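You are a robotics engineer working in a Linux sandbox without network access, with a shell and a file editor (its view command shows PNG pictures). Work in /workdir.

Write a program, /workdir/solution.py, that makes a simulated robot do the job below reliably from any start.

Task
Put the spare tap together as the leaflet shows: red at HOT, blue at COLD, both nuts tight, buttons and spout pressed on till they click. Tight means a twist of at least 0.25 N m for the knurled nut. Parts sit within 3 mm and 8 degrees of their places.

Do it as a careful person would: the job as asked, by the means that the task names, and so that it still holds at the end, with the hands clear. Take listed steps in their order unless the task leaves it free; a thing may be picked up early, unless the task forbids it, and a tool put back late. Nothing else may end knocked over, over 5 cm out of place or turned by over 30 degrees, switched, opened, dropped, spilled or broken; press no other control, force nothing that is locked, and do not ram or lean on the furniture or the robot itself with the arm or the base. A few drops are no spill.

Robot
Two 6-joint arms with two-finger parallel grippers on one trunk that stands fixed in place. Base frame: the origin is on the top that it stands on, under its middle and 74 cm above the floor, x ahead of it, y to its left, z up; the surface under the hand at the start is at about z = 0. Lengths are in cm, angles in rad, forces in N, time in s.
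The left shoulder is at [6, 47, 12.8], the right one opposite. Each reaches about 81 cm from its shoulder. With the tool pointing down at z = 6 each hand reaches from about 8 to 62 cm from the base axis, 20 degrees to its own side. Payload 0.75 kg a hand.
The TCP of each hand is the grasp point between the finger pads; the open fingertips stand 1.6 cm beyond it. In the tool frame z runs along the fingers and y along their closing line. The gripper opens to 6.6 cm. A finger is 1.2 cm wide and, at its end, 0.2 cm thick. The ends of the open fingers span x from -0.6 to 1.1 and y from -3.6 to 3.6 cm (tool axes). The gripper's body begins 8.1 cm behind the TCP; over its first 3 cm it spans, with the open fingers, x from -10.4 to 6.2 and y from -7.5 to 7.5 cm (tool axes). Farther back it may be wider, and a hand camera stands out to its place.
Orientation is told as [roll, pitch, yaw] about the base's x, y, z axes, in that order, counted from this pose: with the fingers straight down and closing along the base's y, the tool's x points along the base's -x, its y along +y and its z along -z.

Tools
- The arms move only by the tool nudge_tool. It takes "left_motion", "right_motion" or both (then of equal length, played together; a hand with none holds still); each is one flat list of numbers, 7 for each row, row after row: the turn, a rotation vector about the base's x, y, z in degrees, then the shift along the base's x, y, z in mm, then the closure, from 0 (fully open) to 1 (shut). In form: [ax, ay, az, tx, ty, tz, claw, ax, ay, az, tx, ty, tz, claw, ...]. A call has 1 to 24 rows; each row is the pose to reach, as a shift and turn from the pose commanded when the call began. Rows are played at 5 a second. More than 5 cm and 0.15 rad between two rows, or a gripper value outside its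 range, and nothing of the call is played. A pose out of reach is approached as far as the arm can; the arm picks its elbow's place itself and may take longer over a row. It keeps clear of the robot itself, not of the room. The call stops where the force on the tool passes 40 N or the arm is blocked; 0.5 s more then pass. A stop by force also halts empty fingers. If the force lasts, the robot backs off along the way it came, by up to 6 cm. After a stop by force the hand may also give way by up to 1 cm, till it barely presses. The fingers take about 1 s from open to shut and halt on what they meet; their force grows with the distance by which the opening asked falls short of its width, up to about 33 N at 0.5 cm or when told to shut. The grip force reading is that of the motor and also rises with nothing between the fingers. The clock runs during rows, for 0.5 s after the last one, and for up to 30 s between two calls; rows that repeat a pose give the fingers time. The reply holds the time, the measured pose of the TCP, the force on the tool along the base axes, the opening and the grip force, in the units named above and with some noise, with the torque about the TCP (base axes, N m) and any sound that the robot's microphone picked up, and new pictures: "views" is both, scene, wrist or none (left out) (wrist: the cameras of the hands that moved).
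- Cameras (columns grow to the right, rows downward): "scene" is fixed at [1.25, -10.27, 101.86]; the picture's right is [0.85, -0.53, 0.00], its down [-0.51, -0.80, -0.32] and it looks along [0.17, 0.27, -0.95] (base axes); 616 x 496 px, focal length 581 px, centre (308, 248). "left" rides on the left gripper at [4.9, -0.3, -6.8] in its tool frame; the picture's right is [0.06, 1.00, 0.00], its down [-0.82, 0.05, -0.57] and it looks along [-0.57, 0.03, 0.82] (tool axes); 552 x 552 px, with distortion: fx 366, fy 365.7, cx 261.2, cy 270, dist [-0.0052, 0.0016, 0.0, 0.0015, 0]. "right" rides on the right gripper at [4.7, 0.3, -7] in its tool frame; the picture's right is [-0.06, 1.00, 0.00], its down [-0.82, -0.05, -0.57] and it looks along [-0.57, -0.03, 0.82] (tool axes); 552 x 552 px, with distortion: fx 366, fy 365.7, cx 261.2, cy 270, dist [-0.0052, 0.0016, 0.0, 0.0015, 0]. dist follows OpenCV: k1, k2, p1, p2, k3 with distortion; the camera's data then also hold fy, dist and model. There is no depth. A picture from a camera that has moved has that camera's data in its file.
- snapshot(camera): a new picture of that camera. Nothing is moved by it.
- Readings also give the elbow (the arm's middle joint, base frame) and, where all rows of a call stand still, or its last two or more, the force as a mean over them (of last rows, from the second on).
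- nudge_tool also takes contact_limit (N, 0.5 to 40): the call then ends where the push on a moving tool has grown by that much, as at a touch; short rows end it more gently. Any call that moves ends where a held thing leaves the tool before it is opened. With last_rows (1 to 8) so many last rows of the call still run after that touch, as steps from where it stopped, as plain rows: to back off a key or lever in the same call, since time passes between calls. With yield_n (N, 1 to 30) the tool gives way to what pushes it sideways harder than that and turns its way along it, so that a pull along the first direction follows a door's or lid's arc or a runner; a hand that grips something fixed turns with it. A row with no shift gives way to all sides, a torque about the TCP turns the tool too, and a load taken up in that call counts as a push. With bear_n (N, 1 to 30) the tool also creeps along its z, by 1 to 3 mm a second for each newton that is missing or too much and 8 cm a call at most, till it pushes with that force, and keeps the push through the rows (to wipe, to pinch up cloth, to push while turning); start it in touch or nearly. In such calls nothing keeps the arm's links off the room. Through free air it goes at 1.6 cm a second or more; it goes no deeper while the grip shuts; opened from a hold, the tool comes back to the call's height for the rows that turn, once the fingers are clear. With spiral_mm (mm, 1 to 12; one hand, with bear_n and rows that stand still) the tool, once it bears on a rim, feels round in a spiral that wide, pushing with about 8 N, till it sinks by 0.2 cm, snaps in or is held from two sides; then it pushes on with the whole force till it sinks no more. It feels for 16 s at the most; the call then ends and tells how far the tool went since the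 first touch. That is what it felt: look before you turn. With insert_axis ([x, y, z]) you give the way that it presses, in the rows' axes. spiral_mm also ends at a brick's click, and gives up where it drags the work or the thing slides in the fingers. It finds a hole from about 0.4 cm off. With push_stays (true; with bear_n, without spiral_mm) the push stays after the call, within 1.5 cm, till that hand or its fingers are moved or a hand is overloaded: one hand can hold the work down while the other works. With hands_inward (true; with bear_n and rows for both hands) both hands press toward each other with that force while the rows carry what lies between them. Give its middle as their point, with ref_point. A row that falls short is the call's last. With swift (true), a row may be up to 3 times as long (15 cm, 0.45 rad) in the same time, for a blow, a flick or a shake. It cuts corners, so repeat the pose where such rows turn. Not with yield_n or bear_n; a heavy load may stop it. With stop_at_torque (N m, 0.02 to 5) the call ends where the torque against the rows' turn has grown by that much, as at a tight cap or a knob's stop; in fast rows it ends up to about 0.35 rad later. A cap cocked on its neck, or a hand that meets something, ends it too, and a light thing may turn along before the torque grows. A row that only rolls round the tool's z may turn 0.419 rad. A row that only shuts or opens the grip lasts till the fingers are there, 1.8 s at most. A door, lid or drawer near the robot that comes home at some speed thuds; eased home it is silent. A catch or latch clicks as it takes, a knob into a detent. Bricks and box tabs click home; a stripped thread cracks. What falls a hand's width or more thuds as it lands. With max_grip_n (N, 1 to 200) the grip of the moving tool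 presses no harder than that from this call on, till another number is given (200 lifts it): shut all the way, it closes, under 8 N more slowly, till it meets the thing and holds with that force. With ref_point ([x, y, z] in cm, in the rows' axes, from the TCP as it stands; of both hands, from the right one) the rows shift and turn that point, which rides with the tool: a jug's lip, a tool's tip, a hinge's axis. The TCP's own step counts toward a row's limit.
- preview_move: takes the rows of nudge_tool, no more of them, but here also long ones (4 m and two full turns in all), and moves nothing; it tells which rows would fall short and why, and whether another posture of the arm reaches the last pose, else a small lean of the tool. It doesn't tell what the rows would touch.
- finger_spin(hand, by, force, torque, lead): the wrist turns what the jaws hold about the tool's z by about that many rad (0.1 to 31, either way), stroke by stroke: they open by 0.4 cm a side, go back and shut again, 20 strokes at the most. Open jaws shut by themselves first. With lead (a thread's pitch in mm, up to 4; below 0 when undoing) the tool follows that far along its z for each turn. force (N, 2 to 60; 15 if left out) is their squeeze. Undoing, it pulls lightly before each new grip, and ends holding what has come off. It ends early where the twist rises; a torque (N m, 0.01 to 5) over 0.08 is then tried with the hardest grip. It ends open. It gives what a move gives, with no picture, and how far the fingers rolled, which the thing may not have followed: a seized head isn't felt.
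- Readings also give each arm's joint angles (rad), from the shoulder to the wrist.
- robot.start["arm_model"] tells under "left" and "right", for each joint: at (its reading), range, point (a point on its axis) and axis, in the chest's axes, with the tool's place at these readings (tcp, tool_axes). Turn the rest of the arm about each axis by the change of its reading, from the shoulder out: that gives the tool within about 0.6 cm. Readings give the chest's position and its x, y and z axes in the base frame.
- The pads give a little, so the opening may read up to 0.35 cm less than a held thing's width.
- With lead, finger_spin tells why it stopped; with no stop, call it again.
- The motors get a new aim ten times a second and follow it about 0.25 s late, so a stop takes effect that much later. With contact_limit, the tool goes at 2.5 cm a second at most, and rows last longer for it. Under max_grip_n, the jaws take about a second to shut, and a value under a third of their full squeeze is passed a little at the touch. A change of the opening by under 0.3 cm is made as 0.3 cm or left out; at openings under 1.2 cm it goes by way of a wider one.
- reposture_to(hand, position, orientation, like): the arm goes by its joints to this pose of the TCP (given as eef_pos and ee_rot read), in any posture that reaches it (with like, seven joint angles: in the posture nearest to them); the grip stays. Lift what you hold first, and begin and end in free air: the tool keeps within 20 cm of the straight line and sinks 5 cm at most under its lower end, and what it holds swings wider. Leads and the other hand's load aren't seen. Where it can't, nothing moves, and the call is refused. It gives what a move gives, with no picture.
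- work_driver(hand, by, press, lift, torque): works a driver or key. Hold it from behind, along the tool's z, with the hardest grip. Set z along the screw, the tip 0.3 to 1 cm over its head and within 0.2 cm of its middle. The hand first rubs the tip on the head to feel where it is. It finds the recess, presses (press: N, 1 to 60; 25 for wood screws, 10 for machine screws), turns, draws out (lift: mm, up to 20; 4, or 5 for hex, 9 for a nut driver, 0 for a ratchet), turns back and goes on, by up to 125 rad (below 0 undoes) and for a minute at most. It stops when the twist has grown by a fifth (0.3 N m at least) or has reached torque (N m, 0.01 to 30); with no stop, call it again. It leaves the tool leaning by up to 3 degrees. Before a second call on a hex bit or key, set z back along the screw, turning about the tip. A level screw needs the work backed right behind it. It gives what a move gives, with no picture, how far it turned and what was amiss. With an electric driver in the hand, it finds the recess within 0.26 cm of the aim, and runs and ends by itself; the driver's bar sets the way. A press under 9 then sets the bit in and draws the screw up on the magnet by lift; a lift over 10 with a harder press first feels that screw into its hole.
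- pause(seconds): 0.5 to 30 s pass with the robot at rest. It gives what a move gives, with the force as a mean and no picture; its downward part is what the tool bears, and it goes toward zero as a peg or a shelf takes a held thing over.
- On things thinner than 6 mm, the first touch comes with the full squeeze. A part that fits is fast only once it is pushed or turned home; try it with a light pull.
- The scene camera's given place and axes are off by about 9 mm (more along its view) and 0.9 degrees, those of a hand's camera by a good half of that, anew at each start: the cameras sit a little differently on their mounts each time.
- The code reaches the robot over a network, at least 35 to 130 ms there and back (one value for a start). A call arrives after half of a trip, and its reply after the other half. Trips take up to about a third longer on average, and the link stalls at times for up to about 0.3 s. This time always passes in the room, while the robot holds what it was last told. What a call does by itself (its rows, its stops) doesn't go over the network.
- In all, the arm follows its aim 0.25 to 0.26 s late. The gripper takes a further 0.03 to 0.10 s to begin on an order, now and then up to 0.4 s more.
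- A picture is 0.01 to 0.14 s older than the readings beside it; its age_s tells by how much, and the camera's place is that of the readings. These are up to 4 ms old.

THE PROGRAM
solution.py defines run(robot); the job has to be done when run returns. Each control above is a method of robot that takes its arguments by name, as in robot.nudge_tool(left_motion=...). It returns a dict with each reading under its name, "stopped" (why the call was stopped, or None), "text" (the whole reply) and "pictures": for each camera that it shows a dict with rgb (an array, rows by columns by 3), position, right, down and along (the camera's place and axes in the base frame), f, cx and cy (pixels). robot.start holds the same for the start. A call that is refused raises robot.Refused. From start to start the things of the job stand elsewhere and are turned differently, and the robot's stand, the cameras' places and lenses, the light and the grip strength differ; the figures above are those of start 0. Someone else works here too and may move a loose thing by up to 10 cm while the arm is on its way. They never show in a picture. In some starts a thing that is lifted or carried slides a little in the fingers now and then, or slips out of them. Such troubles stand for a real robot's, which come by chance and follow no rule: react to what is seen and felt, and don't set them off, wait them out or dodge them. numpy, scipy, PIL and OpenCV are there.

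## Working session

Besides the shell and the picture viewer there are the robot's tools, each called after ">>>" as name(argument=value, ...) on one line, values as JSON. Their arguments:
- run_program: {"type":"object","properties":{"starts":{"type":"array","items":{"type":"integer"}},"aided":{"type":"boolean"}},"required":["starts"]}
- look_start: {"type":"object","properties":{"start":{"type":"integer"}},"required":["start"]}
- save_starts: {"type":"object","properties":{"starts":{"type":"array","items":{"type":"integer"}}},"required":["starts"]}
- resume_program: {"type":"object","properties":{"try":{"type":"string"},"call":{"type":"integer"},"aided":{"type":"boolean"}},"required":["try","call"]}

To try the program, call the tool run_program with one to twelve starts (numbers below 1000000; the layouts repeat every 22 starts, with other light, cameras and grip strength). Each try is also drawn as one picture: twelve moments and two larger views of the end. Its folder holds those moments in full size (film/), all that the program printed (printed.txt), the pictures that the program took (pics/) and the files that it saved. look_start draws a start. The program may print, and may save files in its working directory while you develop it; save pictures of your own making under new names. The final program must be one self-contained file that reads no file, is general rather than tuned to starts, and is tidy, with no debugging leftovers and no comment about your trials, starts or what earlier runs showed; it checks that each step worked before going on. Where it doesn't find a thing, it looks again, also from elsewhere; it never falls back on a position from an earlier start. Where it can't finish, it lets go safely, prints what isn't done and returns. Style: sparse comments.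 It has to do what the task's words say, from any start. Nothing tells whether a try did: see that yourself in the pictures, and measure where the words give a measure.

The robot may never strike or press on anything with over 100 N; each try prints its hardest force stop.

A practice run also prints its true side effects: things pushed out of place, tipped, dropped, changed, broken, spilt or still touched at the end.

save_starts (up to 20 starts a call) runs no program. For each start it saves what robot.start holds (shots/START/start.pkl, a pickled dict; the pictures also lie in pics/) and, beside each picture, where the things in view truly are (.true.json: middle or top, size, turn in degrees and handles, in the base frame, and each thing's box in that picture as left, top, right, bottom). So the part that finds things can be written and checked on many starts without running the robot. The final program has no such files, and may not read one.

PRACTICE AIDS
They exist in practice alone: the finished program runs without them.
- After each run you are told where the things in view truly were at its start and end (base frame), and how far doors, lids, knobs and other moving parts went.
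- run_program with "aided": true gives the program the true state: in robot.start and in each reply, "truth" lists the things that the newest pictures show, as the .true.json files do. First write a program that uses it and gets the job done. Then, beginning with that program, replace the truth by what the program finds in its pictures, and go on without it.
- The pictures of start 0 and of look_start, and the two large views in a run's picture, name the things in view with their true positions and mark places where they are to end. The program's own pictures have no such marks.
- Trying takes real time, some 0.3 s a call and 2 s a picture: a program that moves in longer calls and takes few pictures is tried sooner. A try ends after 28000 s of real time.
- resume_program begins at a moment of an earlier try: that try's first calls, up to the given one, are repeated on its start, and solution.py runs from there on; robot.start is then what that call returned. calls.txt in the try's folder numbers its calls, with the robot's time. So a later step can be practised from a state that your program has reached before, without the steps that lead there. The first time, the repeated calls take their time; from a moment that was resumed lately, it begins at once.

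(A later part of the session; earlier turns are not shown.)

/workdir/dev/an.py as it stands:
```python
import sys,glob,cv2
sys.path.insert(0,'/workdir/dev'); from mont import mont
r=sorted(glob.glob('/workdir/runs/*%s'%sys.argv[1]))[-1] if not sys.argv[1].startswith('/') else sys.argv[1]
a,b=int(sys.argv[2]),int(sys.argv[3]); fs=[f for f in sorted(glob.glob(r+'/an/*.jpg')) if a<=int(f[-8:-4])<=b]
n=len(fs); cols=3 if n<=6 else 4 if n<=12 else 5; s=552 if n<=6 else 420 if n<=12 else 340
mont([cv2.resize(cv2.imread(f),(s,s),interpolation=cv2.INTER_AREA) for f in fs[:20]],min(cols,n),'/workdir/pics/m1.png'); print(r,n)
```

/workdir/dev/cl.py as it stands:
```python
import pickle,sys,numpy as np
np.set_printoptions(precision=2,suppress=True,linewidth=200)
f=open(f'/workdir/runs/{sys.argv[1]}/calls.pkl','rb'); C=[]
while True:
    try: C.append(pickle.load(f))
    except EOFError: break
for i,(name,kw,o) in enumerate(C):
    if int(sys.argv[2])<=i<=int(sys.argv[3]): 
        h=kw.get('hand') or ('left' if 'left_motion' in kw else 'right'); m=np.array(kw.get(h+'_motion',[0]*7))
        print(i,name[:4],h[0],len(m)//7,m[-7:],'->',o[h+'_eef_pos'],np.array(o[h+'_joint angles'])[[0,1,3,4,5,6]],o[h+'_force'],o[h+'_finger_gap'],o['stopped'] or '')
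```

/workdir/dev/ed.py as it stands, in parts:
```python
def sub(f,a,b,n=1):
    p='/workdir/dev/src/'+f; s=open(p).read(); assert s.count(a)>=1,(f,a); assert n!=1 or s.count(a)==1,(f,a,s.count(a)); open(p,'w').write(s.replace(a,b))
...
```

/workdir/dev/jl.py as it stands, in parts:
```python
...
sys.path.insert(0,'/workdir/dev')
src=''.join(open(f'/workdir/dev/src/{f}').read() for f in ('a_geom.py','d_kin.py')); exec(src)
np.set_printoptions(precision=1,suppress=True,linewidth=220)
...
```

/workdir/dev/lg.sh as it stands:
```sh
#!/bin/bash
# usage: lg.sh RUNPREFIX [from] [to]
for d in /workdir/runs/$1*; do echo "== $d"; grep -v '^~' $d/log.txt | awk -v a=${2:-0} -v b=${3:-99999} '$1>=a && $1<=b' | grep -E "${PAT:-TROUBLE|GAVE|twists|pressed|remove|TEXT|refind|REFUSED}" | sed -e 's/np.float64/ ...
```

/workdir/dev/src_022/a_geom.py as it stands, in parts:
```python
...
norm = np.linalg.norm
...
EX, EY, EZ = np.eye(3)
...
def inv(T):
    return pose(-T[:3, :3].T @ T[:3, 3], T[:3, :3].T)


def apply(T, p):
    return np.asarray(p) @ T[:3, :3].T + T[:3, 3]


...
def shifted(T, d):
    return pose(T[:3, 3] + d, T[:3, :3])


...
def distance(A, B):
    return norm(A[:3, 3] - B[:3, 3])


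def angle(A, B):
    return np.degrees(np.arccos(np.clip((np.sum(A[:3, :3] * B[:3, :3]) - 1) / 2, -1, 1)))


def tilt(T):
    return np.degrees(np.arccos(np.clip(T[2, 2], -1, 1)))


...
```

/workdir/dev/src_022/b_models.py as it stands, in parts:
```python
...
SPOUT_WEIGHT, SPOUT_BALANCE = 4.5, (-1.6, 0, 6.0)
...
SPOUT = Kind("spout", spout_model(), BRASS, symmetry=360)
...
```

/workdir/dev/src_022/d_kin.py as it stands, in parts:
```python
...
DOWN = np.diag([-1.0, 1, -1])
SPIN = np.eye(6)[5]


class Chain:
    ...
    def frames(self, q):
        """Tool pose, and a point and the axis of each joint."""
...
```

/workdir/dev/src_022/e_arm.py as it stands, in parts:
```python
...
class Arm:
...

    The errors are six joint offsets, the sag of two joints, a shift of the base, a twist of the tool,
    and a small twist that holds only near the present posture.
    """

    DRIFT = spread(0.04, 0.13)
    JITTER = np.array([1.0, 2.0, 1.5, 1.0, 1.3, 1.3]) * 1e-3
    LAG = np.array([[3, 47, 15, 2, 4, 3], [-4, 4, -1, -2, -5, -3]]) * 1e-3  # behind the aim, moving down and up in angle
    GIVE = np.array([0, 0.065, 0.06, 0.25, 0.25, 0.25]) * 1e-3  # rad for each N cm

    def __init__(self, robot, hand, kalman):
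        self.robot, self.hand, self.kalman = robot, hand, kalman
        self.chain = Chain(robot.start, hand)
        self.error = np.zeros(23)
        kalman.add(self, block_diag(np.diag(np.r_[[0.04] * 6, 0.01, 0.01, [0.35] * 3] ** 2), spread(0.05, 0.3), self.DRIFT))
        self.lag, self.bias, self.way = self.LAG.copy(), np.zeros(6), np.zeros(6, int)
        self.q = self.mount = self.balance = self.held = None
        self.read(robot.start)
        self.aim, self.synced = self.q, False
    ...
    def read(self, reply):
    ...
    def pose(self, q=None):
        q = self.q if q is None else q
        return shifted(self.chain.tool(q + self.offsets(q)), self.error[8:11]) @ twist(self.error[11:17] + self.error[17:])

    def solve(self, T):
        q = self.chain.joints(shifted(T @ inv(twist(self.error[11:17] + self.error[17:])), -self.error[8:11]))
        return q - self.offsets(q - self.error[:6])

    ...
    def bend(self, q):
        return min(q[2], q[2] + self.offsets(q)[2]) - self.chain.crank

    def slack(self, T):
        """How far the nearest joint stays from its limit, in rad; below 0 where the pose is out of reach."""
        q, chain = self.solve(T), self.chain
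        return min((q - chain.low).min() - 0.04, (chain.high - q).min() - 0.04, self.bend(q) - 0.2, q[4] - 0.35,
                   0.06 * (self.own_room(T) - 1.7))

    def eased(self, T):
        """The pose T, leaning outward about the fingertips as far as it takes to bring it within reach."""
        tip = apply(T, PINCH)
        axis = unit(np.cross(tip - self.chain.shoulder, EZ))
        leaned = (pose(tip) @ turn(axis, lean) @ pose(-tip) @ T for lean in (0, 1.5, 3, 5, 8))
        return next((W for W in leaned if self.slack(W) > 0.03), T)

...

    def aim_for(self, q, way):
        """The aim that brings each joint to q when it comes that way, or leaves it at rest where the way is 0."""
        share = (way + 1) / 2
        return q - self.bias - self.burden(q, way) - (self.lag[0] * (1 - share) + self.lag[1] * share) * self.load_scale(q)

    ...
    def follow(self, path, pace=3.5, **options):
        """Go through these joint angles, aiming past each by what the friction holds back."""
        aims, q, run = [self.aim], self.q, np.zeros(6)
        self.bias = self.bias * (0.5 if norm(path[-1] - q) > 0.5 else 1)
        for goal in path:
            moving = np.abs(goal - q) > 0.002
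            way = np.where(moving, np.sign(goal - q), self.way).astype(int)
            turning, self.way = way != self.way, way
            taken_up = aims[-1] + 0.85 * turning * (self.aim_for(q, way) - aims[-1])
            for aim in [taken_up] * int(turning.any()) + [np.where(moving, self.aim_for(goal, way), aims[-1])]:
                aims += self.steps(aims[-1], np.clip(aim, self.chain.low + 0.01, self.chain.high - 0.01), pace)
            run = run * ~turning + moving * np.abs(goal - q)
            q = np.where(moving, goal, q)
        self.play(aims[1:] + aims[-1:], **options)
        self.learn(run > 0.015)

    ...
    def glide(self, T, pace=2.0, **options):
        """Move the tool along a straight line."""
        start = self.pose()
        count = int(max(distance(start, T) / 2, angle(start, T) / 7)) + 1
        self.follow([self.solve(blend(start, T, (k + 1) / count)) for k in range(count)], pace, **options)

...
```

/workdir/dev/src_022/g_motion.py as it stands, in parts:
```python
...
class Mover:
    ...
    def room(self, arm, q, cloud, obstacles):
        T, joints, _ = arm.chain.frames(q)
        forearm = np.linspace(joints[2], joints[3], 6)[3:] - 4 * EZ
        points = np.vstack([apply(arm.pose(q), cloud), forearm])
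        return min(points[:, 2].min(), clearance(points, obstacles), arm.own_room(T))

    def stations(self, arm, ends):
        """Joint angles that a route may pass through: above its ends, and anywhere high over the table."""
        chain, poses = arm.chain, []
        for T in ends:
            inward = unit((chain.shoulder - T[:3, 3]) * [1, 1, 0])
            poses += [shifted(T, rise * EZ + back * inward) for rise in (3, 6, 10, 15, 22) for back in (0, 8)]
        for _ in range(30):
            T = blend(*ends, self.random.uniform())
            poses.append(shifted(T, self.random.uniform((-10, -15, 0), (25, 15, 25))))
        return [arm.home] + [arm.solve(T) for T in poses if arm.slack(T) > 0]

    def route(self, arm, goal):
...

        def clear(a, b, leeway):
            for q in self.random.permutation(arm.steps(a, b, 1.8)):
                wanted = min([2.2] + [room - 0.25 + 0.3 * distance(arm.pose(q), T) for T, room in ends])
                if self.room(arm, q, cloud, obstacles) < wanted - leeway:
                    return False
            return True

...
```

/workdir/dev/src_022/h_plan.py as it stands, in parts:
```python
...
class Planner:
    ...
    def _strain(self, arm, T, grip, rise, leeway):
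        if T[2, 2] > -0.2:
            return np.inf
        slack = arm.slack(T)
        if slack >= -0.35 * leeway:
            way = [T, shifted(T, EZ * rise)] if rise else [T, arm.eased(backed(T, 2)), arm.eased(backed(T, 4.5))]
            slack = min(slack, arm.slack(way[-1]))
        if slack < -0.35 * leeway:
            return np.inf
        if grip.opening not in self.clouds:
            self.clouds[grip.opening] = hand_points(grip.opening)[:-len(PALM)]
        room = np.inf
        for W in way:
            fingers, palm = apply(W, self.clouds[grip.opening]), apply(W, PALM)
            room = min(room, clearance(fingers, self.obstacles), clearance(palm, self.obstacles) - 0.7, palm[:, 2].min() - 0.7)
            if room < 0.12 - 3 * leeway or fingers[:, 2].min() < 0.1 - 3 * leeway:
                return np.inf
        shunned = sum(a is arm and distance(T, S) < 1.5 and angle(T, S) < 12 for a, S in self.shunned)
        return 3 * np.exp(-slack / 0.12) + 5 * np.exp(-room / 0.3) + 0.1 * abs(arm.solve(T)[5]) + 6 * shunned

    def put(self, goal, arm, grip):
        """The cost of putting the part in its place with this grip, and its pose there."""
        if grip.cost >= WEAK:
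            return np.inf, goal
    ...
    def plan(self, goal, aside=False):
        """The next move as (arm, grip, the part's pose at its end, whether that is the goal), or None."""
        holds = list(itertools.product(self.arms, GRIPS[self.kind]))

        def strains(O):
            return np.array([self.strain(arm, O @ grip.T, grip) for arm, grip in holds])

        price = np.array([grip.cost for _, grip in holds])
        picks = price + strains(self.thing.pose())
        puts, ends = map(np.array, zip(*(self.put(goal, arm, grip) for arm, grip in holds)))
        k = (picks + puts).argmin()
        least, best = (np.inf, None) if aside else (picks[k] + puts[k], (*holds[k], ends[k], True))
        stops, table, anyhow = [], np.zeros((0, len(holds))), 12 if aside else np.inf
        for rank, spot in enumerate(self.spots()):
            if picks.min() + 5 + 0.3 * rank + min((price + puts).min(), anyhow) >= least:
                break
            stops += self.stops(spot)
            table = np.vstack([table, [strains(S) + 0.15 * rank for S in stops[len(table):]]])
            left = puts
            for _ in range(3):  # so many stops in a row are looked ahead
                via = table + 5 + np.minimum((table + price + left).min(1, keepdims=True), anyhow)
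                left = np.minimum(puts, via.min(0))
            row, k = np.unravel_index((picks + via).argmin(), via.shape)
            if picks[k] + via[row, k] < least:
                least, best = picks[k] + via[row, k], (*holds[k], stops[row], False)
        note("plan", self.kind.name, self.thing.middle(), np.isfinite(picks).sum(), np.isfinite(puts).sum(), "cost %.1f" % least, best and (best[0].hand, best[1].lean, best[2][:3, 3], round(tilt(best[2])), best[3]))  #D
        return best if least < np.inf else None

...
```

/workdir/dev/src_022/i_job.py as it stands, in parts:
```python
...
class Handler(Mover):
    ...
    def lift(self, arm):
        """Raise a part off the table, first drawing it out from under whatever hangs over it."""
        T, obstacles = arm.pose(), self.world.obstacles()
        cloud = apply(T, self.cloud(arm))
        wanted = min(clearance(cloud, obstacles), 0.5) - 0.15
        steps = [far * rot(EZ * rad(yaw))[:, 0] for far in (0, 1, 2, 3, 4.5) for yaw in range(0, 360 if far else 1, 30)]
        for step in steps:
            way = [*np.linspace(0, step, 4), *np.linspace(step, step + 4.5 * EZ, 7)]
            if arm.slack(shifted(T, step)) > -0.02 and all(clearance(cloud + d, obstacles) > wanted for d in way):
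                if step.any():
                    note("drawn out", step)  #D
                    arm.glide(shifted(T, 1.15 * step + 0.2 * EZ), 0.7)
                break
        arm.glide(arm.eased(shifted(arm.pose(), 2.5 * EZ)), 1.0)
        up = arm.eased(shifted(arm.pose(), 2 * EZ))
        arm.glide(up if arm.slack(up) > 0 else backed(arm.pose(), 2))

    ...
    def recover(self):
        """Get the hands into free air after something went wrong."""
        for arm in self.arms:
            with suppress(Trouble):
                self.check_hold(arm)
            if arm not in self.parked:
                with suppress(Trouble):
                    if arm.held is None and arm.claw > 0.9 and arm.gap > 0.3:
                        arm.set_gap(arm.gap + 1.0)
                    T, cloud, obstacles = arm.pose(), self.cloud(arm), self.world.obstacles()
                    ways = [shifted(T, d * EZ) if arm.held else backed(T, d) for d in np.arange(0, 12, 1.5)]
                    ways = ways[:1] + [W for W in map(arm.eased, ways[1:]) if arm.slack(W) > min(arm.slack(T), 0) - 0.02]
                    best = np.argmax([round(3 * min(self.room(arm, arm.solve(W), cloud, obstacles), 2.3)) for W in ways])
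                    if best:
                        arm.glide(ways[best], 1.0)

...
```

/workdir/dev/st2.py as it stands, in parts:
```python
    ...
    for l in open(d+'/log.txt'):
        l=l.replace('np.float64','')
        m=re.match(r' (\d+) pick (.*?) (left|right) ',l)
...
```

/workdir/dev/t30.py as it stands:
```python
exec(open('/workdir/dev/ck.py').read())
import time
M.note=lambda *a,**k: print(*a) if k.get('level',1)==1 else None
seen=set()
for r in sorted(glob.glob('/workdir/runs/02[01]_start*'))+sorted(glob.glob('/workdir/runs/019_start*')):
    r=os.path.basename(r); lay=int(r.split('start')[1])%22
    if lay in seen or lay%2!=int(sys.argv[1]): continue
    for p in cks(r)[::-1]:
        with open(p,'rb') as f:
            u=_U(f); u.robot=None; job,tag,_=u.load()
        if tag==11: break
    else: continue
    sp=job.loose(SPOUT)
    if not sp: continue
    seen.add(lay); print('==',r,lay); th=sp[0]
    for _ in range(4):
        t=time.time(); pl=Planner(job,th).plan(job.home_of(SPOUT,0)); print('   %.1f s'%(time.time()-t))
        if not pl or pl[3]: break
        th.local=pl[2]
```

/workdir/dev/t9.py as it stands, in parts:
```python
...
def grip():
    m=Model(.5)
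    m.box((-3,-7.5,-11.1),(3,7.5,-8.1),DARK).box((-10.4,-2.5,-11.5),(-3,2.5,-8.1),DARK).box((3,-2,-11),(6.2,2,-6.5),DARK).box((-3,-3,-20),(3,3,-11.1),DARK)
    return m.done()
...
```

```bash
cd /workdir; python - <<'E'
exec(open('/workdir/dev/ed.py').read())
sub('e_arm.py','''    def aim_for(self, q, way):''','''    def effort(self, q, held):
        """The load on the shoulder with the spout held so, as a share of what it can lift."""
        T, points, _ = self.chain.frames(q)
        masses = np.array([points[2], points[3], T[:3, 3], apply(T @ held, SPOUT_BALANCE)])
        return norm((masses - points[0])[:, :2], axis=1) @ (0.86, 0.78, 0.3, 0.46) / 112

    def toil(self, q):
        return self.effort(q, self.held.local) if self.held and self.held.kind is SPOUT else 0.0

    def aim_for(self, q, way):''')
sub('e_arm.py','''        aims, q, run = [self.aim], self.q, np.zeros(6)
''','''        aims, q, run = [self.aim], self.q, np.zeros(6)
        pace = min(pace, np.interp(max(map(self.toil, [q, *path])), (0.88, 0.97), (pace, 1.0)))
''')
sub('g_motion.py','''                if self.room(arm, q, cloud, obstacles) < wanted - leeway:
''','''                if self.room(arm, q, cloud, obstacles) < wanted - leeway or arm.toil(q) > toil + 0.03 * leeway:
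''')
sub('g_motion.py','''
        def clear(a, b, leeway):''','''        toil = max(0.9, arm.toil(arm.q), arm.toil(goal)) + 0.015

        def clear(a, b, leeway):''')
sub('h_plan.py','''        shunned = sum(a is arm and distance(T, S) < 1.5 and angle(T, S) < 12 for a, S in self.shunned)
        return 3 * np.exp(-slack / 0.12) + 5 * np.exp(-room / 0.3) + 0.1 * abs(arm.solve(T)[5]) + 6 * shunned
''','''        shunned = sum(a is arm and distance(T, S) < 1.5 and angle(T, S) < 12 for a, S in self.shunned)
        q = arm.solve(T)
        effort = arm.effort(q, inv(grip.T)) if self.kind is SPOUT else 0.0
        return (3 * np.exp(-slack / 0.12) + 5 * np.exp(-room / 0.3) + 0.1 * abs(q[5]) + 6 * shunned
                + 4 * np.exp((effort - 0.96) / 0.025))
''')
sub('h_plan.py','''round(tilt(best[2])), best[3]))  #D''','''round(tilt(best[2])), best[3], self.kind is SPOUT and [round(best[0].effort(best[0].solve(O @ best[1].T), inv(best[1].T)), 2) for O in (self.thing.pose(), best[2])]))  #D''')
E
python dev/build.py; (python dev/t30.py 0 > /tmp/a0.txt 2>&1 &  python dev/t30.py 1 > /tmp/a1.txt 2>&1; wait); cat /tmp/a0.txt /tmp/a1.txt | grep -v " s$" | sed -e 's/np.float64//g' -e 's/array//' -e 's/np.True_/T/' -e 's/  */ /g' -e 's/plan spout//'
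```

```text
2169 lines
== 020_start66 0
 [ 9.17 -21.05 2.03] 15 19 cost 2.6 ('right', 45, ([34.95, 5.12, 5.28]), 0, True, [(0.48), (0.86)])
== 020_start70 4
 [ 29.08 -28.69 2.14] 5 19 cost 7.2 ('right', 90, ([ 7.91, -13.66, 2.19]), 90, False, [(0.45), (0.5)])
 [ 15. -12. 2.19] 15 19 cost 2.0 ('right', 45, ([34.77, 0.3 , 5.27]), 0, True, [(0.51), (0.79)])
== 020_start72 6
 [ 25.42 -21.95 2.11] 8 20 cost 4.5 ('right', 45, ([30.23, 9.77, 5.27]), 0, True, [(0.33), (0.89)])
== 020_start74 8
 [ 38.56 -41.48 3.02] 15 20 cost 2.0 ('right', 45, ([ 34.97, -10.41, 5.25]), 0, True, [(0.51), (0.64)])
== 020_start76 10
 [ 28.38 -42.18 2.09] 4 24 cost 17.1 ('right', 38, ([ 3.53, -11.91, 1.17]), 35, False, [(0.41), (0.63)])
 [ 9. -16.5 2.62] 26 24 cost 0.4 ('right', 0, ([30.12, -4.97, 5.27]), 0, True, [(0.42), (0.8)])
== 021_start68 2
 [ 30.96 -46.07 2.65] 15 16 cost 2.9 ('right', 45, ([ 40.2 , -10.23, 5.24]), 0, True, [(0.56), (0.72)])
== 021_start80 14
 [30. -8.73 2.17] 17 18 cost 3.0 ('right', 38, ([35.09, 4.77, 5.31]), 0, True, [(0.6), (0.87)])
== 021_start82 16
 [ 43.39 -28.4 2.82] 3 14 cost 7.2 ('right', 90, ([ 6.41, -15.16, 2.19]), 90, False, [(0.8), (0.48)])
 [ 13.5 -13.5 2.19] 15 14 cost 1.8 ('right', 45, ([39.82, -5.29, 5.27]), 0, True, [(0.47), (0.77)])
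== 021_start84 18
 [ 43.13 -40.26 2.18] 15 19 cost 1.9 ('right', 45, ([34.84, -5.02, 5.29]), 0, True, [(0.58), (0.71)])
== 019_start64 20
 [ 37.19 -22.46 2.11] 15 16 cost 6.4 ('right', -64, ([24.97, -6.09, 1.17]), 35, False, [(0.55), (0.65)])
 [19.5 -1.5 2.62] 41 16 cost 0.5 ('left', 0, ([40.97, 10.1 , 5.27]), 0, True, [(0.77), (0.84)])
== 020_start53 9
 [ 44.94 -12.48 2.74] 3 16 cost 31.3 ('right', 90, ([15.13, -7.33, 2.19]), 90, False, [(1.0), (0.72)])
 [19.5 -1.5 2.19] 20 16 cost 6.4 ('right', -64, ([24.97, -6.09, 1.17]), 35, False, [(0.79), (0.64)])
 [19.5 -1.5 2.62] 39 16 cost 0.5 ('left', 0, ([40.19, 9.79, 5.27]), 0, True, [(0.77), (0.84)])
== 020_start67 1
 [ 50.92 -27.29 3.07] 4 12 cost 7.6 ('right', -90, ([ 9.27, -11.37, 2.19]), 90, False, [(0.86), (0.66)])
 [ 16.5 -10.5 2.19] 27 12 cost 1.9 ('left', 45, ([39.93, -0.02, 5.29]), 0, True, [(0.86), (0.85)])
== 020_start69 3
 [ 24.03 -34.53 2.15] 1 12 cost 8.1 ('right', 90, ([ 9.41, -12.16, 2.19]), 90, False, [(0.29), (0.53)])
 [ 16.5 -10.5 2.19] 13 12 cost 1.9 ('right', 45, ([39.91, 0.31, 5.27]), 0, True, [(0.54), (0.85)])
== 020_start71 5
 [ 28.22 -34.57 2.07] 2 18 cost 8.5 ('right', 90, ([11.9 , -9.98, 2.19]), 90, False, [(0.3), (0.62)])
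 [18. -6. 2.19] 14 18 cost 2.2 ('right', 45, ([35.28, 5.16, 5.28]), 0, True, [(0.69), (0.87)])
== 020_start73 7
 [ 28.35 -35.69 2.79] 15 27 cost 4.5 ('right', 45, ([30.48, 0.13, 5.26]), 0, True, [(0.56), (0.73)])
== 021_start77 11
 [ 32.77 -39.92 2.12] 15 18 cost 2.2 ('right', 45, ([35.12, -5.07, 5.28]), 0, True, [(0.47), (0.71)])
== 021_start79 13
 [ 39.9 -31.77 2.11] 2 19 cost 7.5 ('right', 75, ([ 9.41, -7.34, 2.19]), 90, False, [(0.56), (0.77)])
 [16.5 -9. 2.19] 24 19 cost 2.0 ('left', 45, ([34.57, 5.07, 5.29]), 0, True, [(0.88), (0.71)])
== 021_start83 17
 [ 24.03 -34.57 2.14] 3 18 cost 7.2 ('right', 90, ([ 5.9 , -18.98, 2.19]), 90, False, [(0.36), (0.43)])
 [ 12. -15. 2.19] 15 18 cost 1.8 ('right', 45, ([35.34, -4.89, 5.27]), 0, True, [(0.49), (0.72)])
== 021_start85 19
 [ 31.26 -32.68 2.15] 15 13 cost 2.9 ('right', 45, ([40.11, 5. , 5.28]), 0, True, [(0.45), (0.92)])
== 019_start59 15
 [ 47.51 -22.73 6.57] 26 14 cost 3.0 ('right', 45, ([40.21, 5.49, 5.26]), 0, True, [(0.71), (0.92)])
== 019_start65 21
 [ 38.37 -36.33 2.68] 15 28 cost 2.2 ('right', 45, ([30.18, -0.15, 5.28]), 0, True, [(0.65), (0.73)])
```

```bash
cd /workdir; grep CHECKPOINT runs/022_start75/log.txt | tail -2;  grep CHECKPOINT runs/022_start88/log.txt | tail -2; ls runs/022_start75/ck | tr '\n' ' '; cat dev/CK dev/N
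```

```text
 578 CHECKPOINT 10
 650 CHECKPOINT 11
 608 CHECKPOINT 10
 651 CHECKPOINT 11
118.pkl 228.pkl 345.pkl 387.pkl 43.pkl 435.pkl 472.pkl 512.pkl 542.pkl 578.pkl 650.pkl 84.pkl /workdir/runs/015_start4/ck/509.pkl
12
```

```bash
cd /workdir; echo /workdir/runs/022_start75/ck/650.pkl > dev/CK
```

```text
(no output)
```

>>> resume_program(try="022_start75", call=650)

```text
start 75: the program ran to its end; ended at 1268 s after 125 calls; force stops 0; side effects: none; picture: runs/023_start75/film.png
truly, at the start (base frame, cm): red cartridge middle [29.7, -12.3, 3.2], turned 94.0 degrees; valve cover middle [28.4, 27.4, 1.7], turned -113.0 degrees; square handle middle [20.2, 32.5, 1.1], turned 73.0 degrees; blue cartridge middle [51.7, 6.8, 3.2], turned -104.0 degrees; valve cover middle [48.5, 49.4, 1.7], turned 22.0 degrees; square handle middle [33.8, 44.7, 1.1], turned 10.0 degrees; spout flange middle [26.5, -23.4, 0.7], turned -17.0 degrees; knurled nut middle [11.4, 11.2, 0.8], turned -60.0 degrees; red button middle [32.9, 18.8, 0.6], turned -94.0 degrees; knurled nut middle [17.6, -4.4, 0.8], turned 52.0 degrees; blue button middle [20.0, 26.9, 0.6], turned -112.0 degrees; tap spout middle [45.0, -12.3, 2.6], turned 20.0 degrees; cartridge stand middle [26.5, 17.0, 0.7], turned -90.0 degrees; spout stand middle [42.7, -17.0, 1.7], turned -90.0 degrees; leaflet middle [65.4, 21.2, 13.3], turned -91.0 degrees
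truly, at the end (base frame, cm): valve cover middle [40.0, 20.0, 5.7], turned 0.0 degrees; square handle middle [40.0, 20.0, 8.8], turned 89.0 degrees; valve cover middle [40.0, -0.1, 5.7], turned 90.0 degrees; square handle middle [40.0, 0.0, 8.8], turned 90.0 degrees; spout flange middle [40.0, 10.0, 4.7], turned 90.0 degrees; red button middle [40.0, 20.0, 10.6], turned -129.0 degrees; blue button middle [40.0, 0.0, 10.6], turned 94.0 degrees; tap spout middle [35.0, 10.0, 10.8], turned -90.0 degrees; cartridge stand middle [26.5, 17.0, 0.7], turned -90.0 degrees
```

```bash
cd /workdir; PAT="plan|TROUBLE|TEXT|pick|held|placed|pressed|refind" dev/lg.sh 023_start75 | grep -v "torque grew" | cut -c1-190; python dev/cl.py 023_start75 10 24 | cut -c1-200; echo /workdir/runs/022_start88/ck/651.pkl > dev/CK
```

```text
== /workdir/runs/023_start75
 650 plan spout [ 45.19 -12.44 2.62] 3 16 cost 38.1 ('right', 90, array([15.13, -7.33, 2.19]), 90, False, [(1.01), (0.72)])
 664 pick spout right [ 0.32 -1.36 3.29 -0.25 0.23 -0.15] [11.3 8.3 -0.5]
 664 TROUBLE the fingers did not get round the spout
 665 plan spout [ 45.21 -12.44 2.62] 3 16 cost 42.1 ('right', -90, array([15.13, -7.33, 2.19]), 90, False, [(1.01), (0.72)])
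 681 pick spout right [-0.07 -0.18 2.45 -0.57 0.41 0.04] [3.9 3.2 2.2]
 684 TEXT nudge_tool ['stopped in row 7 (right hand): the arm was blocked; ']
 684 TROUBLE the arm was stopped
 685 TEXT nudge_tool ['stopped in row 10 (right hand): the arm was blocked; ']
 686 TEXT nudge_tool ['stopped in row 11 (right hand): the arm was blocked; ']
 686 TROUBLE the arm was stopped
 692 held True [-0.17 0.11 -4.21 0.51 6.11 0.14] 4.08 q 0.96
 702 plan spout [19.57 -1.69 2.23] 18 16 cost 7.0 ('left', -64, array([12.36, -1.5 , 1.17]), 35, False, [(0.84), (0.68)])
 718 pick spout left [ 0.08 0.36 0.61 0.23 -0.72 0.18] [0.3 0.2 0.8]
 722 held True [ 0.28 -0.03 -0.91 0.01 0.58 0.07] 4.08 q 0.88
 725 held True [ 0.33 -0.03 -0.94 -0.07 0.98 0.09] 4.08 q 0.95
 735 plan spout [19.56 -1.76 2.52] 46 16 cost 1.0 ('left', 0, array([40.22, 9.84, 5.28]), 0, True, [(0.91), (0.84)])
 747 pick spout left [ 0.08 -0.32 -0.03 -0.7 0.41 0.29] [ 3.5 -7.7 -0.5]
 751 held True [ 0.32 -0.03 -0.11 -0.02 -0.51 -0.13] 4.08 q 0.88
 754 held True [ 0.94 -0.03 0.31 -0.09 -4.26 -0.1 ] 4.08 q 0.90
 757 held True [ 1.03 -0.04 0.48 -0.05 -4.63 -0.11] 4.08 q 0.82
 768 TEXT nudge_tool ['heard: snap']
 769 held True [ 1.14 -0.02 0.43 -0.31 -3.69 -0. ] 4.08 q 0.84
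 774 placed spout True [-0.1 0.07 0.71 -0.07 -0.02 0.05]
10 nudg r 2 [-0.04  0.05 -0.32  0.    0.02 -6.8   0.16] -> [49.85, -10.42, 3.87] [0.68 0.99 0.59 0.06 1.62 1.6 ] [9.7, 7.4, 0.2] 5.56 
11 nudg r 2 [ 0.09  0.32 -0.15 -1.07  0.35 -1.84  0.16] -> [49.67, -10.4, 3.39] [0.68 0.99 0.61 0.07 1.61 1.6 ] [10.6, 8.6, -0.1] 5.56 
12 nudg r 2 [ 0.1  -0.6  -0.11  2.03  0.29  5.52  0.16] -> [49.72, -10.37, 3.59] [0.68 0.99 0.61 0.07 1.61 1.6 ] [-0.9, -0.1, -3.3] 5.56 
13 nudg r 2 [-0.11 -0.03 -0.09  0.12 -0.36  0.37  0.16] -> [49.84, -10.44, 3.9] [0.68 0.99 0.59 0.06 1.62 1.61] [-1.9, -2.2, -2.5] 5.56 
14 nudg r 2 [-0.13  0.61  0.53 -2.11 -0.48 -4.91  0.16] -> [49.6, -10.48, 3.4] [0.68 0.99 0.62 0.06 1.6  1.6 ] [11.3, 8.3, -0.5] 5.56 
15 nudg r 12 [ 3.03 -3.88 -0.27  4.79 -4.44 77.63  0.16] -> [50.29, -10.44, 11.36] [0.67 0.94 0.44 0.06 1.75 1.61] [4.6, 4.0, -0.5] 5.56 
16 nudg r 24 [ -5.94 -17.49 165.13  -6.3    9.22  19.27   0.16] -> [49.93, -9.65, 13.11] [ 0.69  0.88  0.51  0.05  1.69 -1.27] [6.3, 4.9, -0.3] 5.56 
17 nudg r 3 [-0.75 -1.89 14.27 -0.47  0.56  0.77  0.16] -> [49.88, -9.65, 13.21] [ 0.69  0.87  0.52  0.05  1.69 -1.52] [7.0, 5.8, 0.8] 5.56 
18 nudg r 1 [ 0.    0.   -0.    0.    0.    0.    0.16] -> [49.87, -9.64, 13.23] [ 0.69  0.87  0.52  0.05  1.69 -1.52] [9.4, 7.9, 1.6] 5.56 
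19 nudg r 9 [ -5.23   6.71   0.09  -0.89   0.23 -83.04   0.16] -> [49.55, -9.71, 7.14] [ 0.69  0.98  0.51  0.06  1.69 -1.52] [-7.0, -5.6, 0.0] 5.56 
20 nudg r 1 [0.   0.   0.   0.   0.   0.   0.16] -> [49.55, -9.71, 7.13] [ 0.69  0.98  0.51  0.06  1.69 -1.52] [-3.8, -3.2, 0.6] 5.56 
21 nudg r 2 [-0.67 -0.05 -0.48  0.85 -1.71 -3.3   0.16] -> [49.64, -9.85, 6.9] [ 0.69  0.98  0.52  0.05  1.68 -1.52] [2.1, 2.3, 2.5] 5.56 
22 nudg r 2 [ 0.13  0.24  0.02 -0.72  0.55 -0.64  0.16] -> [49.63, -9.87, 6.59] [ 0.69  0.98  0.52  0.05  1.68 -1.52] [-7.4, -6.7, -0.1] 5.56 
23 nudg r 2 [ 0.12  0.15  0.02 -0.52  0.41  0.04  0.16] -> [49.63, -9.87, 6.58] [ 0.69  0.98  0.52  0.05  1.68 -1.52] [-3.9, -3.2, -0.2] 5.56 
24 nudg r 2 [ 0.11  0.14  0.02 -0.49  0.37  0.04  0.16] -> [49.5, -9.81, 6.65] [ 0.69  0.98  0.52  0.05  1.69 -1.52] [-8.4, -7.2, -1.5] 5.56 
```

>>> resume_program(try="022_start88", call=651)

```text
start 88: the program ran to its end; ended at 1118 s after 72 calls; force stops 0; side effects: none; picture: runs/024_start88/film.png
truly, at the start (base frame, cm): red cartridge middle [14.1, 32.8, 3.2], turned 42.0 degrees; valve cover middle [43.0, 20.9, 1.7], turned -93.0 degrees; square handle middle [16.1, 22.0, 1.1], turned 5.0 degrees; blue cartridge middle [42.9, 29.1, 3.2], turned -32.0 degrees; valve cover middle [51.2, 46.7, 1.7], turned -111.0 degrees; square handle middle [34.9, 36.5, 1.1], turned 139.0 degrees; spout flange middle [16.3, -5.7, 0.7], turned 72.0 degrees; knurled nut middle [13.0, 2.6, 0.8], turned 42.0 degrees; red button middle [37.5, 26.3, 0.6], turned 93.0 degrees; knurled nut middle [26.0, -9.1, 0.8], turned 59.0 degrees; blue button middle [22.5, 32.9, 0.6], turned 128.0 degrees; tap spout middle [38.2, -7.7, 4.3], turned 172.0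 degrees; spout stand middle [37.7, -22.0, 1.7], turned -90.0 degrees; cartridge stand middle [21.5, 12.0, 0.7], turned -90.0 degrees; leaflet middle [59.6, 13.2, 13.3], turned -93.0 degrees
truly, at the end (base frame, cm): valve cover middle [35.1, 15.0, 5.7], turned -90.0 degrees; square handle middle [35.0, 15.0, 8.8], turned 0.0 degrees; valve cover middle [35.0, -5.0, 5.7], turned 180.0 degrees; square handle middle [35.0, -5.0, 8.8], turned -90.0 degrees; spout flange middle [35.1, 5.0, 4.7], turned 90.0 degrees; red button middle [35.0, 14.9, 10.6], turned -13.0 degrees; blue button middle [35.0, -5.0, 10.6], turned -45.0 degrees; tap spout middle [30.0, 5.0, 10.8], turned -90.0 degrees; spout stand middle [37.7, -22.0, 1.7], turned -90.0 degrees
```

```bash
cd /workdir; python dev/cl.py 023_start75 31 42 | cut -c1-200; ls runs/023_start75/an | head; python dev/an.py 023_start75 650 692
```

```text
31 nudg r 2 [-0.04  0.05  0.   -0.17 -0.14 -0.32  0.16] -> [49.38, -9.87, 3.5] [ 0.69  1.02  0.55  0.05  1.66 -1.52] [3.9, 3.2, 2.2] 5.56 
32 nudg r 7 [0. 0. 0. 0. 0. 0. 1.] -> [49.35, -9.87, 3.35] [ 0.69  1.02  0.55  0.05  1.65 -1.52] [-3.6, -4.0, 0.8] 4.08 
33 nudg r 5 [ 0.2  -0.28  0.33  1.84  1.34 23.69  1.  ] -> [49.51, -9.72, 5.49] [ 0.69  1.08  0.36  0.05  1.78 -1.51] [-7.2, -6.8, -4.9] 4.08 
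34 nudg r 7 [ 3.96 -4.78 -0.28  2.35  2.09 45.93  1.  ] -> [49.35, -9.84, 3.34] [ 0.69  1.05  0.5   0.05  1.69 -1.51] [-2.9, -1.2, -1.7] 4.08 stopped in row 7 (right hand): the arm was blocked; the co
35 nudg r 13 [ 6.42 -7.78 -0.19  1.67  1.45 98.57  1.  ] -> [49.41, -9.79, 3.35] [ 0.69  1.03  0.53  0.05  1.66 -1.52] [-1.1, -1.4, -1.2] 4.08 stopped in row 10 (right hand): the arm was blocked; the 
36 nudg r 24 [  2.78  -3.27  -2.   -71.52 -46.19 177.29   1.  ] -> [47.58, -11.27, 4.08] [ 0.69  0.97  0.64  0.05  1.7  -1.51] [-10.5, -7.5, -5.8] 4.08 stopped in row 11 (right hand): the arm was bloc
37 nudg r 9 [ 1.15 -1.5   0.23  2.85  1.89 56.12  1.  ] -> [47.96, -11.0, 9.56] [ 0.69  0.99  0.41  0.05  1.87 -1.51] [-9.1, -6.7, -6.9] 4.08 
38 repo r 1 [0 0 0 0 0 0 0] -> [48.18, -10.83, 10.06] [ 0.69  0.97  0.43  0.05  1.85 -1.51] [10.5, 8.5, -3.3] 4.08 
39 nudg r 24 [ -0.39  -0.35  -7.25 -83.63 -28.93 116.99   1.  ] -> [40.42, -13.48, 22.98] [ 0.75  0.55  0.77  0.06  1.91 -1.32] [8.8, 8.9, -0.2] 4.08 
40 nudg r 24 [   1.28   -0.05  -45.75 -146.02  100.8  -143.07    1.  ] -> [25.25, -3.87, 8.81] [ 1.13  0.45  1.4   0.04  1.29 -0.17] [3.4, 7.8, -4.8] 4.08 
41 nudg r 3 [  0.27   0.17  -3.76 -15.16   1.97 -11.74   1.  ] -> [23.72, -3.72, 7.56] [ 1.17  0.45  1.46  0.04  1.23 -0.07] [3.5, 7.9, -5.2] 4.08 
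42 nudg r 1 [0. 0. 0. 0. 0. 0. 1.] -> [23.72, -3.72, 7.57] [ 1.17  0.45  1.46  0.04  1.23 -0.07] [3.1, 7.3, -5.8] 4.08 
0653.jpg
0655.jpg
0668.jpg
0670.jpg
0692.jpg
0702.jpg
0705.jpg
0707.jpg
0722.jpg
0725.jpg
/workdir/runs/023_start75 5
```

View /workdir/pics/m1.png

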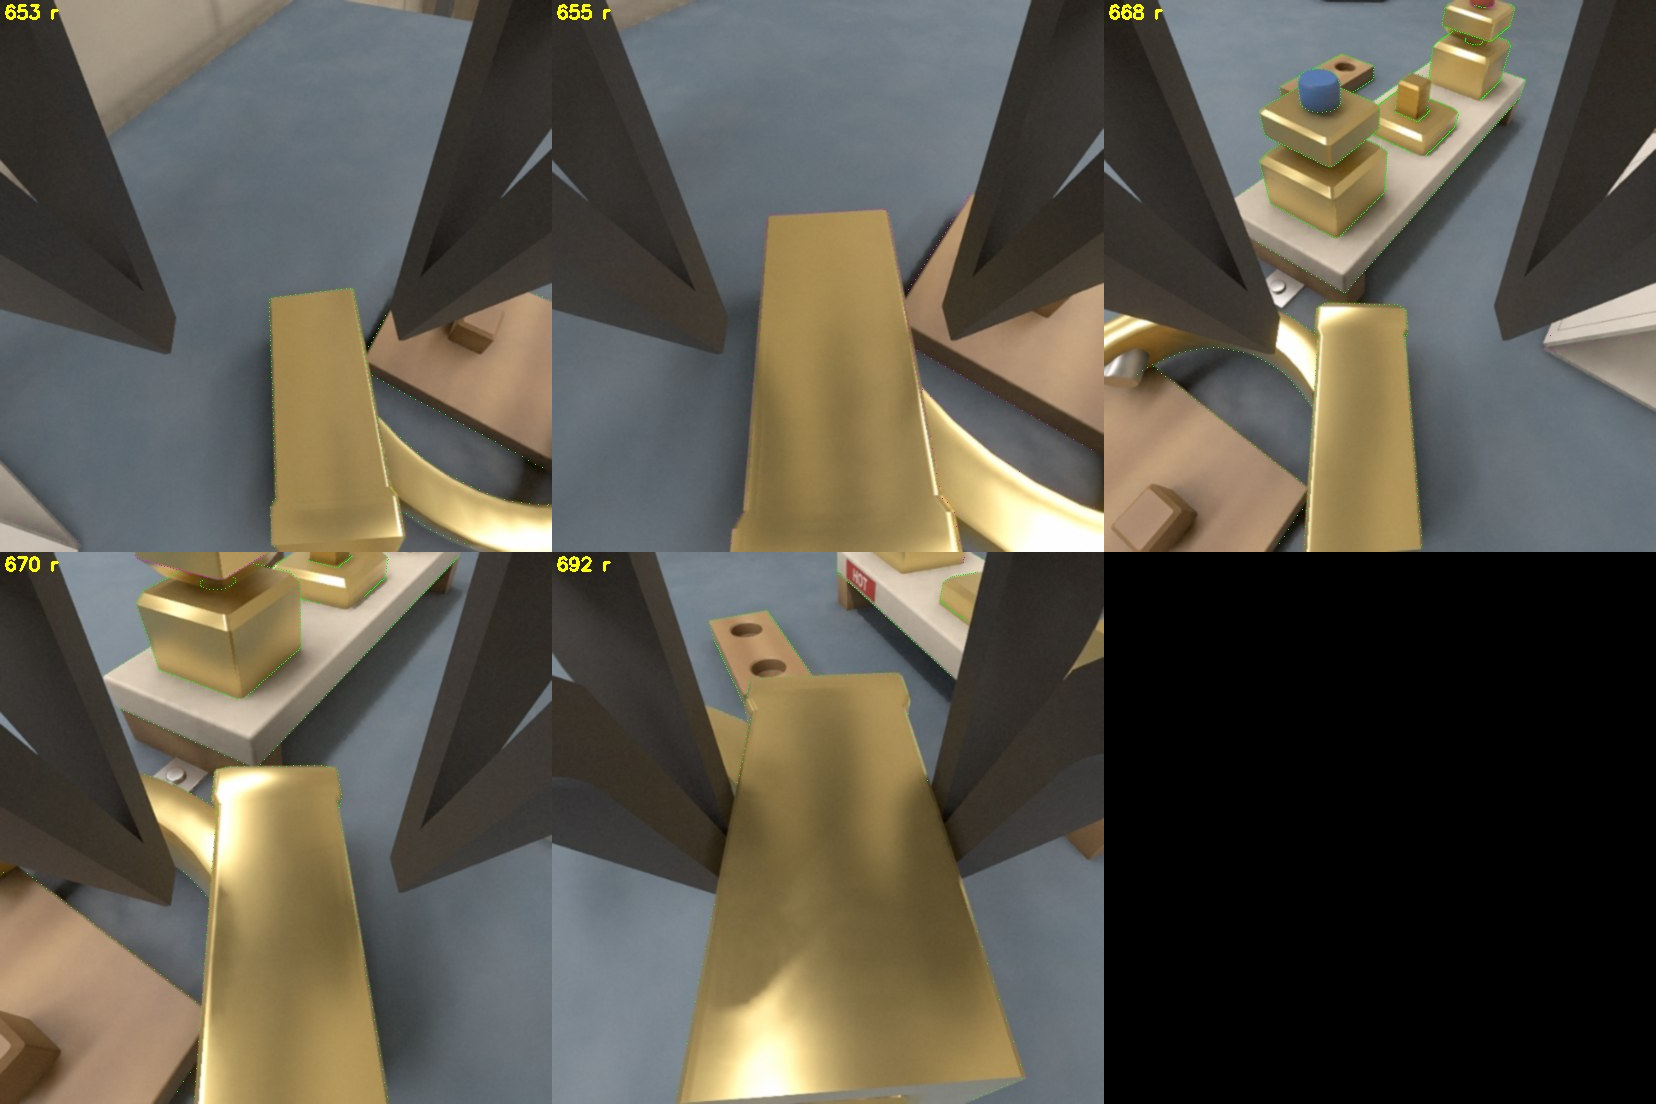

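```bash
cd /workdir; python - <<'E'
exec(open('/workdir/dev/ed.py').read())
sub('d_kin.py','''SPIN = np.eye(6)[5]
''','''ELBOW, WRIST, SPIN = np.eye(6)[[2, 4, 5]]
''')
sub('e_arm.py','''    def toil(self, q):
        return self.effort(q, self.held.local) if self.held and self.held.kind is SPOUT else 0.0
''','''    def toil(self, q):
        return self.effort(q, self.held.local) if self.held and self.held.kind is SPOUT else 0.0

    def curled(self, rise, curl):
        """Joint angles that raise the tool and draw it in while the shoulder stays."""
        rise = np.clip(self.bend(self.q) - 0.2, 0, rise)
        return np.minimum(self.q - rise * ELBOW + (rise + curl) * WRIST, self.chain.high - 0.04)
''')
sub('e_arm.py','''    GIVE = np.array([0, 0.065, 0.06, 0.25, 0.25, 0.25]) * 1e-3  # rad for each N cm
''','''    GIVE = np.array([0, 0.065, 0.06, 0.25, 0.25, 0.25]) * 1e-3  # rad for each N cm
    STRENGTH = 0.975  # the effort up to which the shoulder still rises
''')
sub('g_motion.py','''        toil = max(0.9, arm.toil(arm.q), arm.toil(goal)) + 0.015

        def clear(a, b, leeway):
''','''
        def clear(a, b, leeway):
            strength = arm.STRENGTH + 0.06 * (leeway + (b[1] > a[1] - 0.01))
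''')
sub('g_motion.py','''arm.toil(q) > toil + 0.03 * leeway:''','''arm.toil(q) > strength:''')
sub('g_motion.py','''        return [arm.home] + [arm.solve(T) for T in poses if arm.slack(T) > 0]
''','''        curls = [arm.curled(0.15, curl) for curl in (0, 0.15, 0.3, 0.45) if arm.toil(arm.q) > 0.9]
        return [arm.home] + curls + [arm.solve(T) for T in poses if arm.slack(T) > 0]
''')
sub('i_job.py','''        arm.glide(arm.eased(shifted(arm.pose(), 2.5 * EZ)), 1.0)
        up =''','''        if arm.toil(arm.q) > arm.STRENGTH:
            return arm.follow([arm.curled(0.15, 0)])
        arm.glide(arm.eased(shifted(arm.pose(), 2.5 * EZ)), 1.0)
        up =''')
sub('i_job.py','''                    if best:
''','''                    if best and arm.toil(arm.q) < arm.STRENGTH:
''')
E
python dev/build.py; echo /workdir/runs/022_start75/ck/650.pkl > dev/CK
```

```text
2178 lines
```

>>> resume_program(try="022_start75", call=650)

```text
start 75: the program ran to its end; ended at 1243 s after 136 calls; force stops 0; side effects: none; picture: runs/025_start75/film.png
truly, at the start (base frame, cm): red cartridge middle [29.7, -12.3, 3.2], turned 94.0 degrees; valve cover middle [28.4, 27.4, 1.7], turned -113.0 degrees; square handle middle [20.2, 32.5, 1.1], turned 73.0 degrees; blue cartridge middle [51.7, 6.8, 3.2], turned -104.0 degrees; valve cover middle [48.5, 49.4, 1.7], turned 22.0 degrees; square handle middle [33.8, 44.7, 1.1], turned 10.0 degrees; spout flange middle [26.5, -23.4, 0.7], turned -17.0 degrees; knurled nut middle [11.4, 11.2, 0.8], turned -60.0 degrees; red button middle [32.9, 18.8, 0.6], turned -94.0 degrees; knurled nut middle [17.6, -4.4, 0.8], turned 52.0 degrees; blue button middle [20.0, 26.9, 0.6], turned -112.0 degrees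; tap spout middle [45.0, -12.3, 2.6], turned 20.0 degrees; cartridge stand middle [26.5, 17.0, 0.7], turned -90.0 degrees; spout stand middle [42.7, -17.0, 1.7], turned -90.0 degrees; leaflet middle [65.4, 21.2, 13.3], turned -91.0 degrees
truly, at the end (base frame, cm): valve cover middle [40.0, 20.0, 5.7], turned 0.0 degrees; square handle middle [40.0, 20.0, 8.8], turned 89.0 degrees; valve cover middle [40.0, -0.1, 5.7], turned 90.0 degrees; square handle middle [40.0, 0.0, 8.8], turned 90.0 degrees; spout flange middle [40.0, 10.0, 4.7], turned 90.0 degrees; red button middle [40.0, 20.0, 10.6], turned -129.0 degrees; blue button middle [40.0, 0.0, 10.6], turned 94.0 degrees; tap spout middle [35.0, 10.0, 10.8], turned -90.0 degrees; cartridge stand middle [26.5, 17.0, 0.7], turned -90.0 degrees
```

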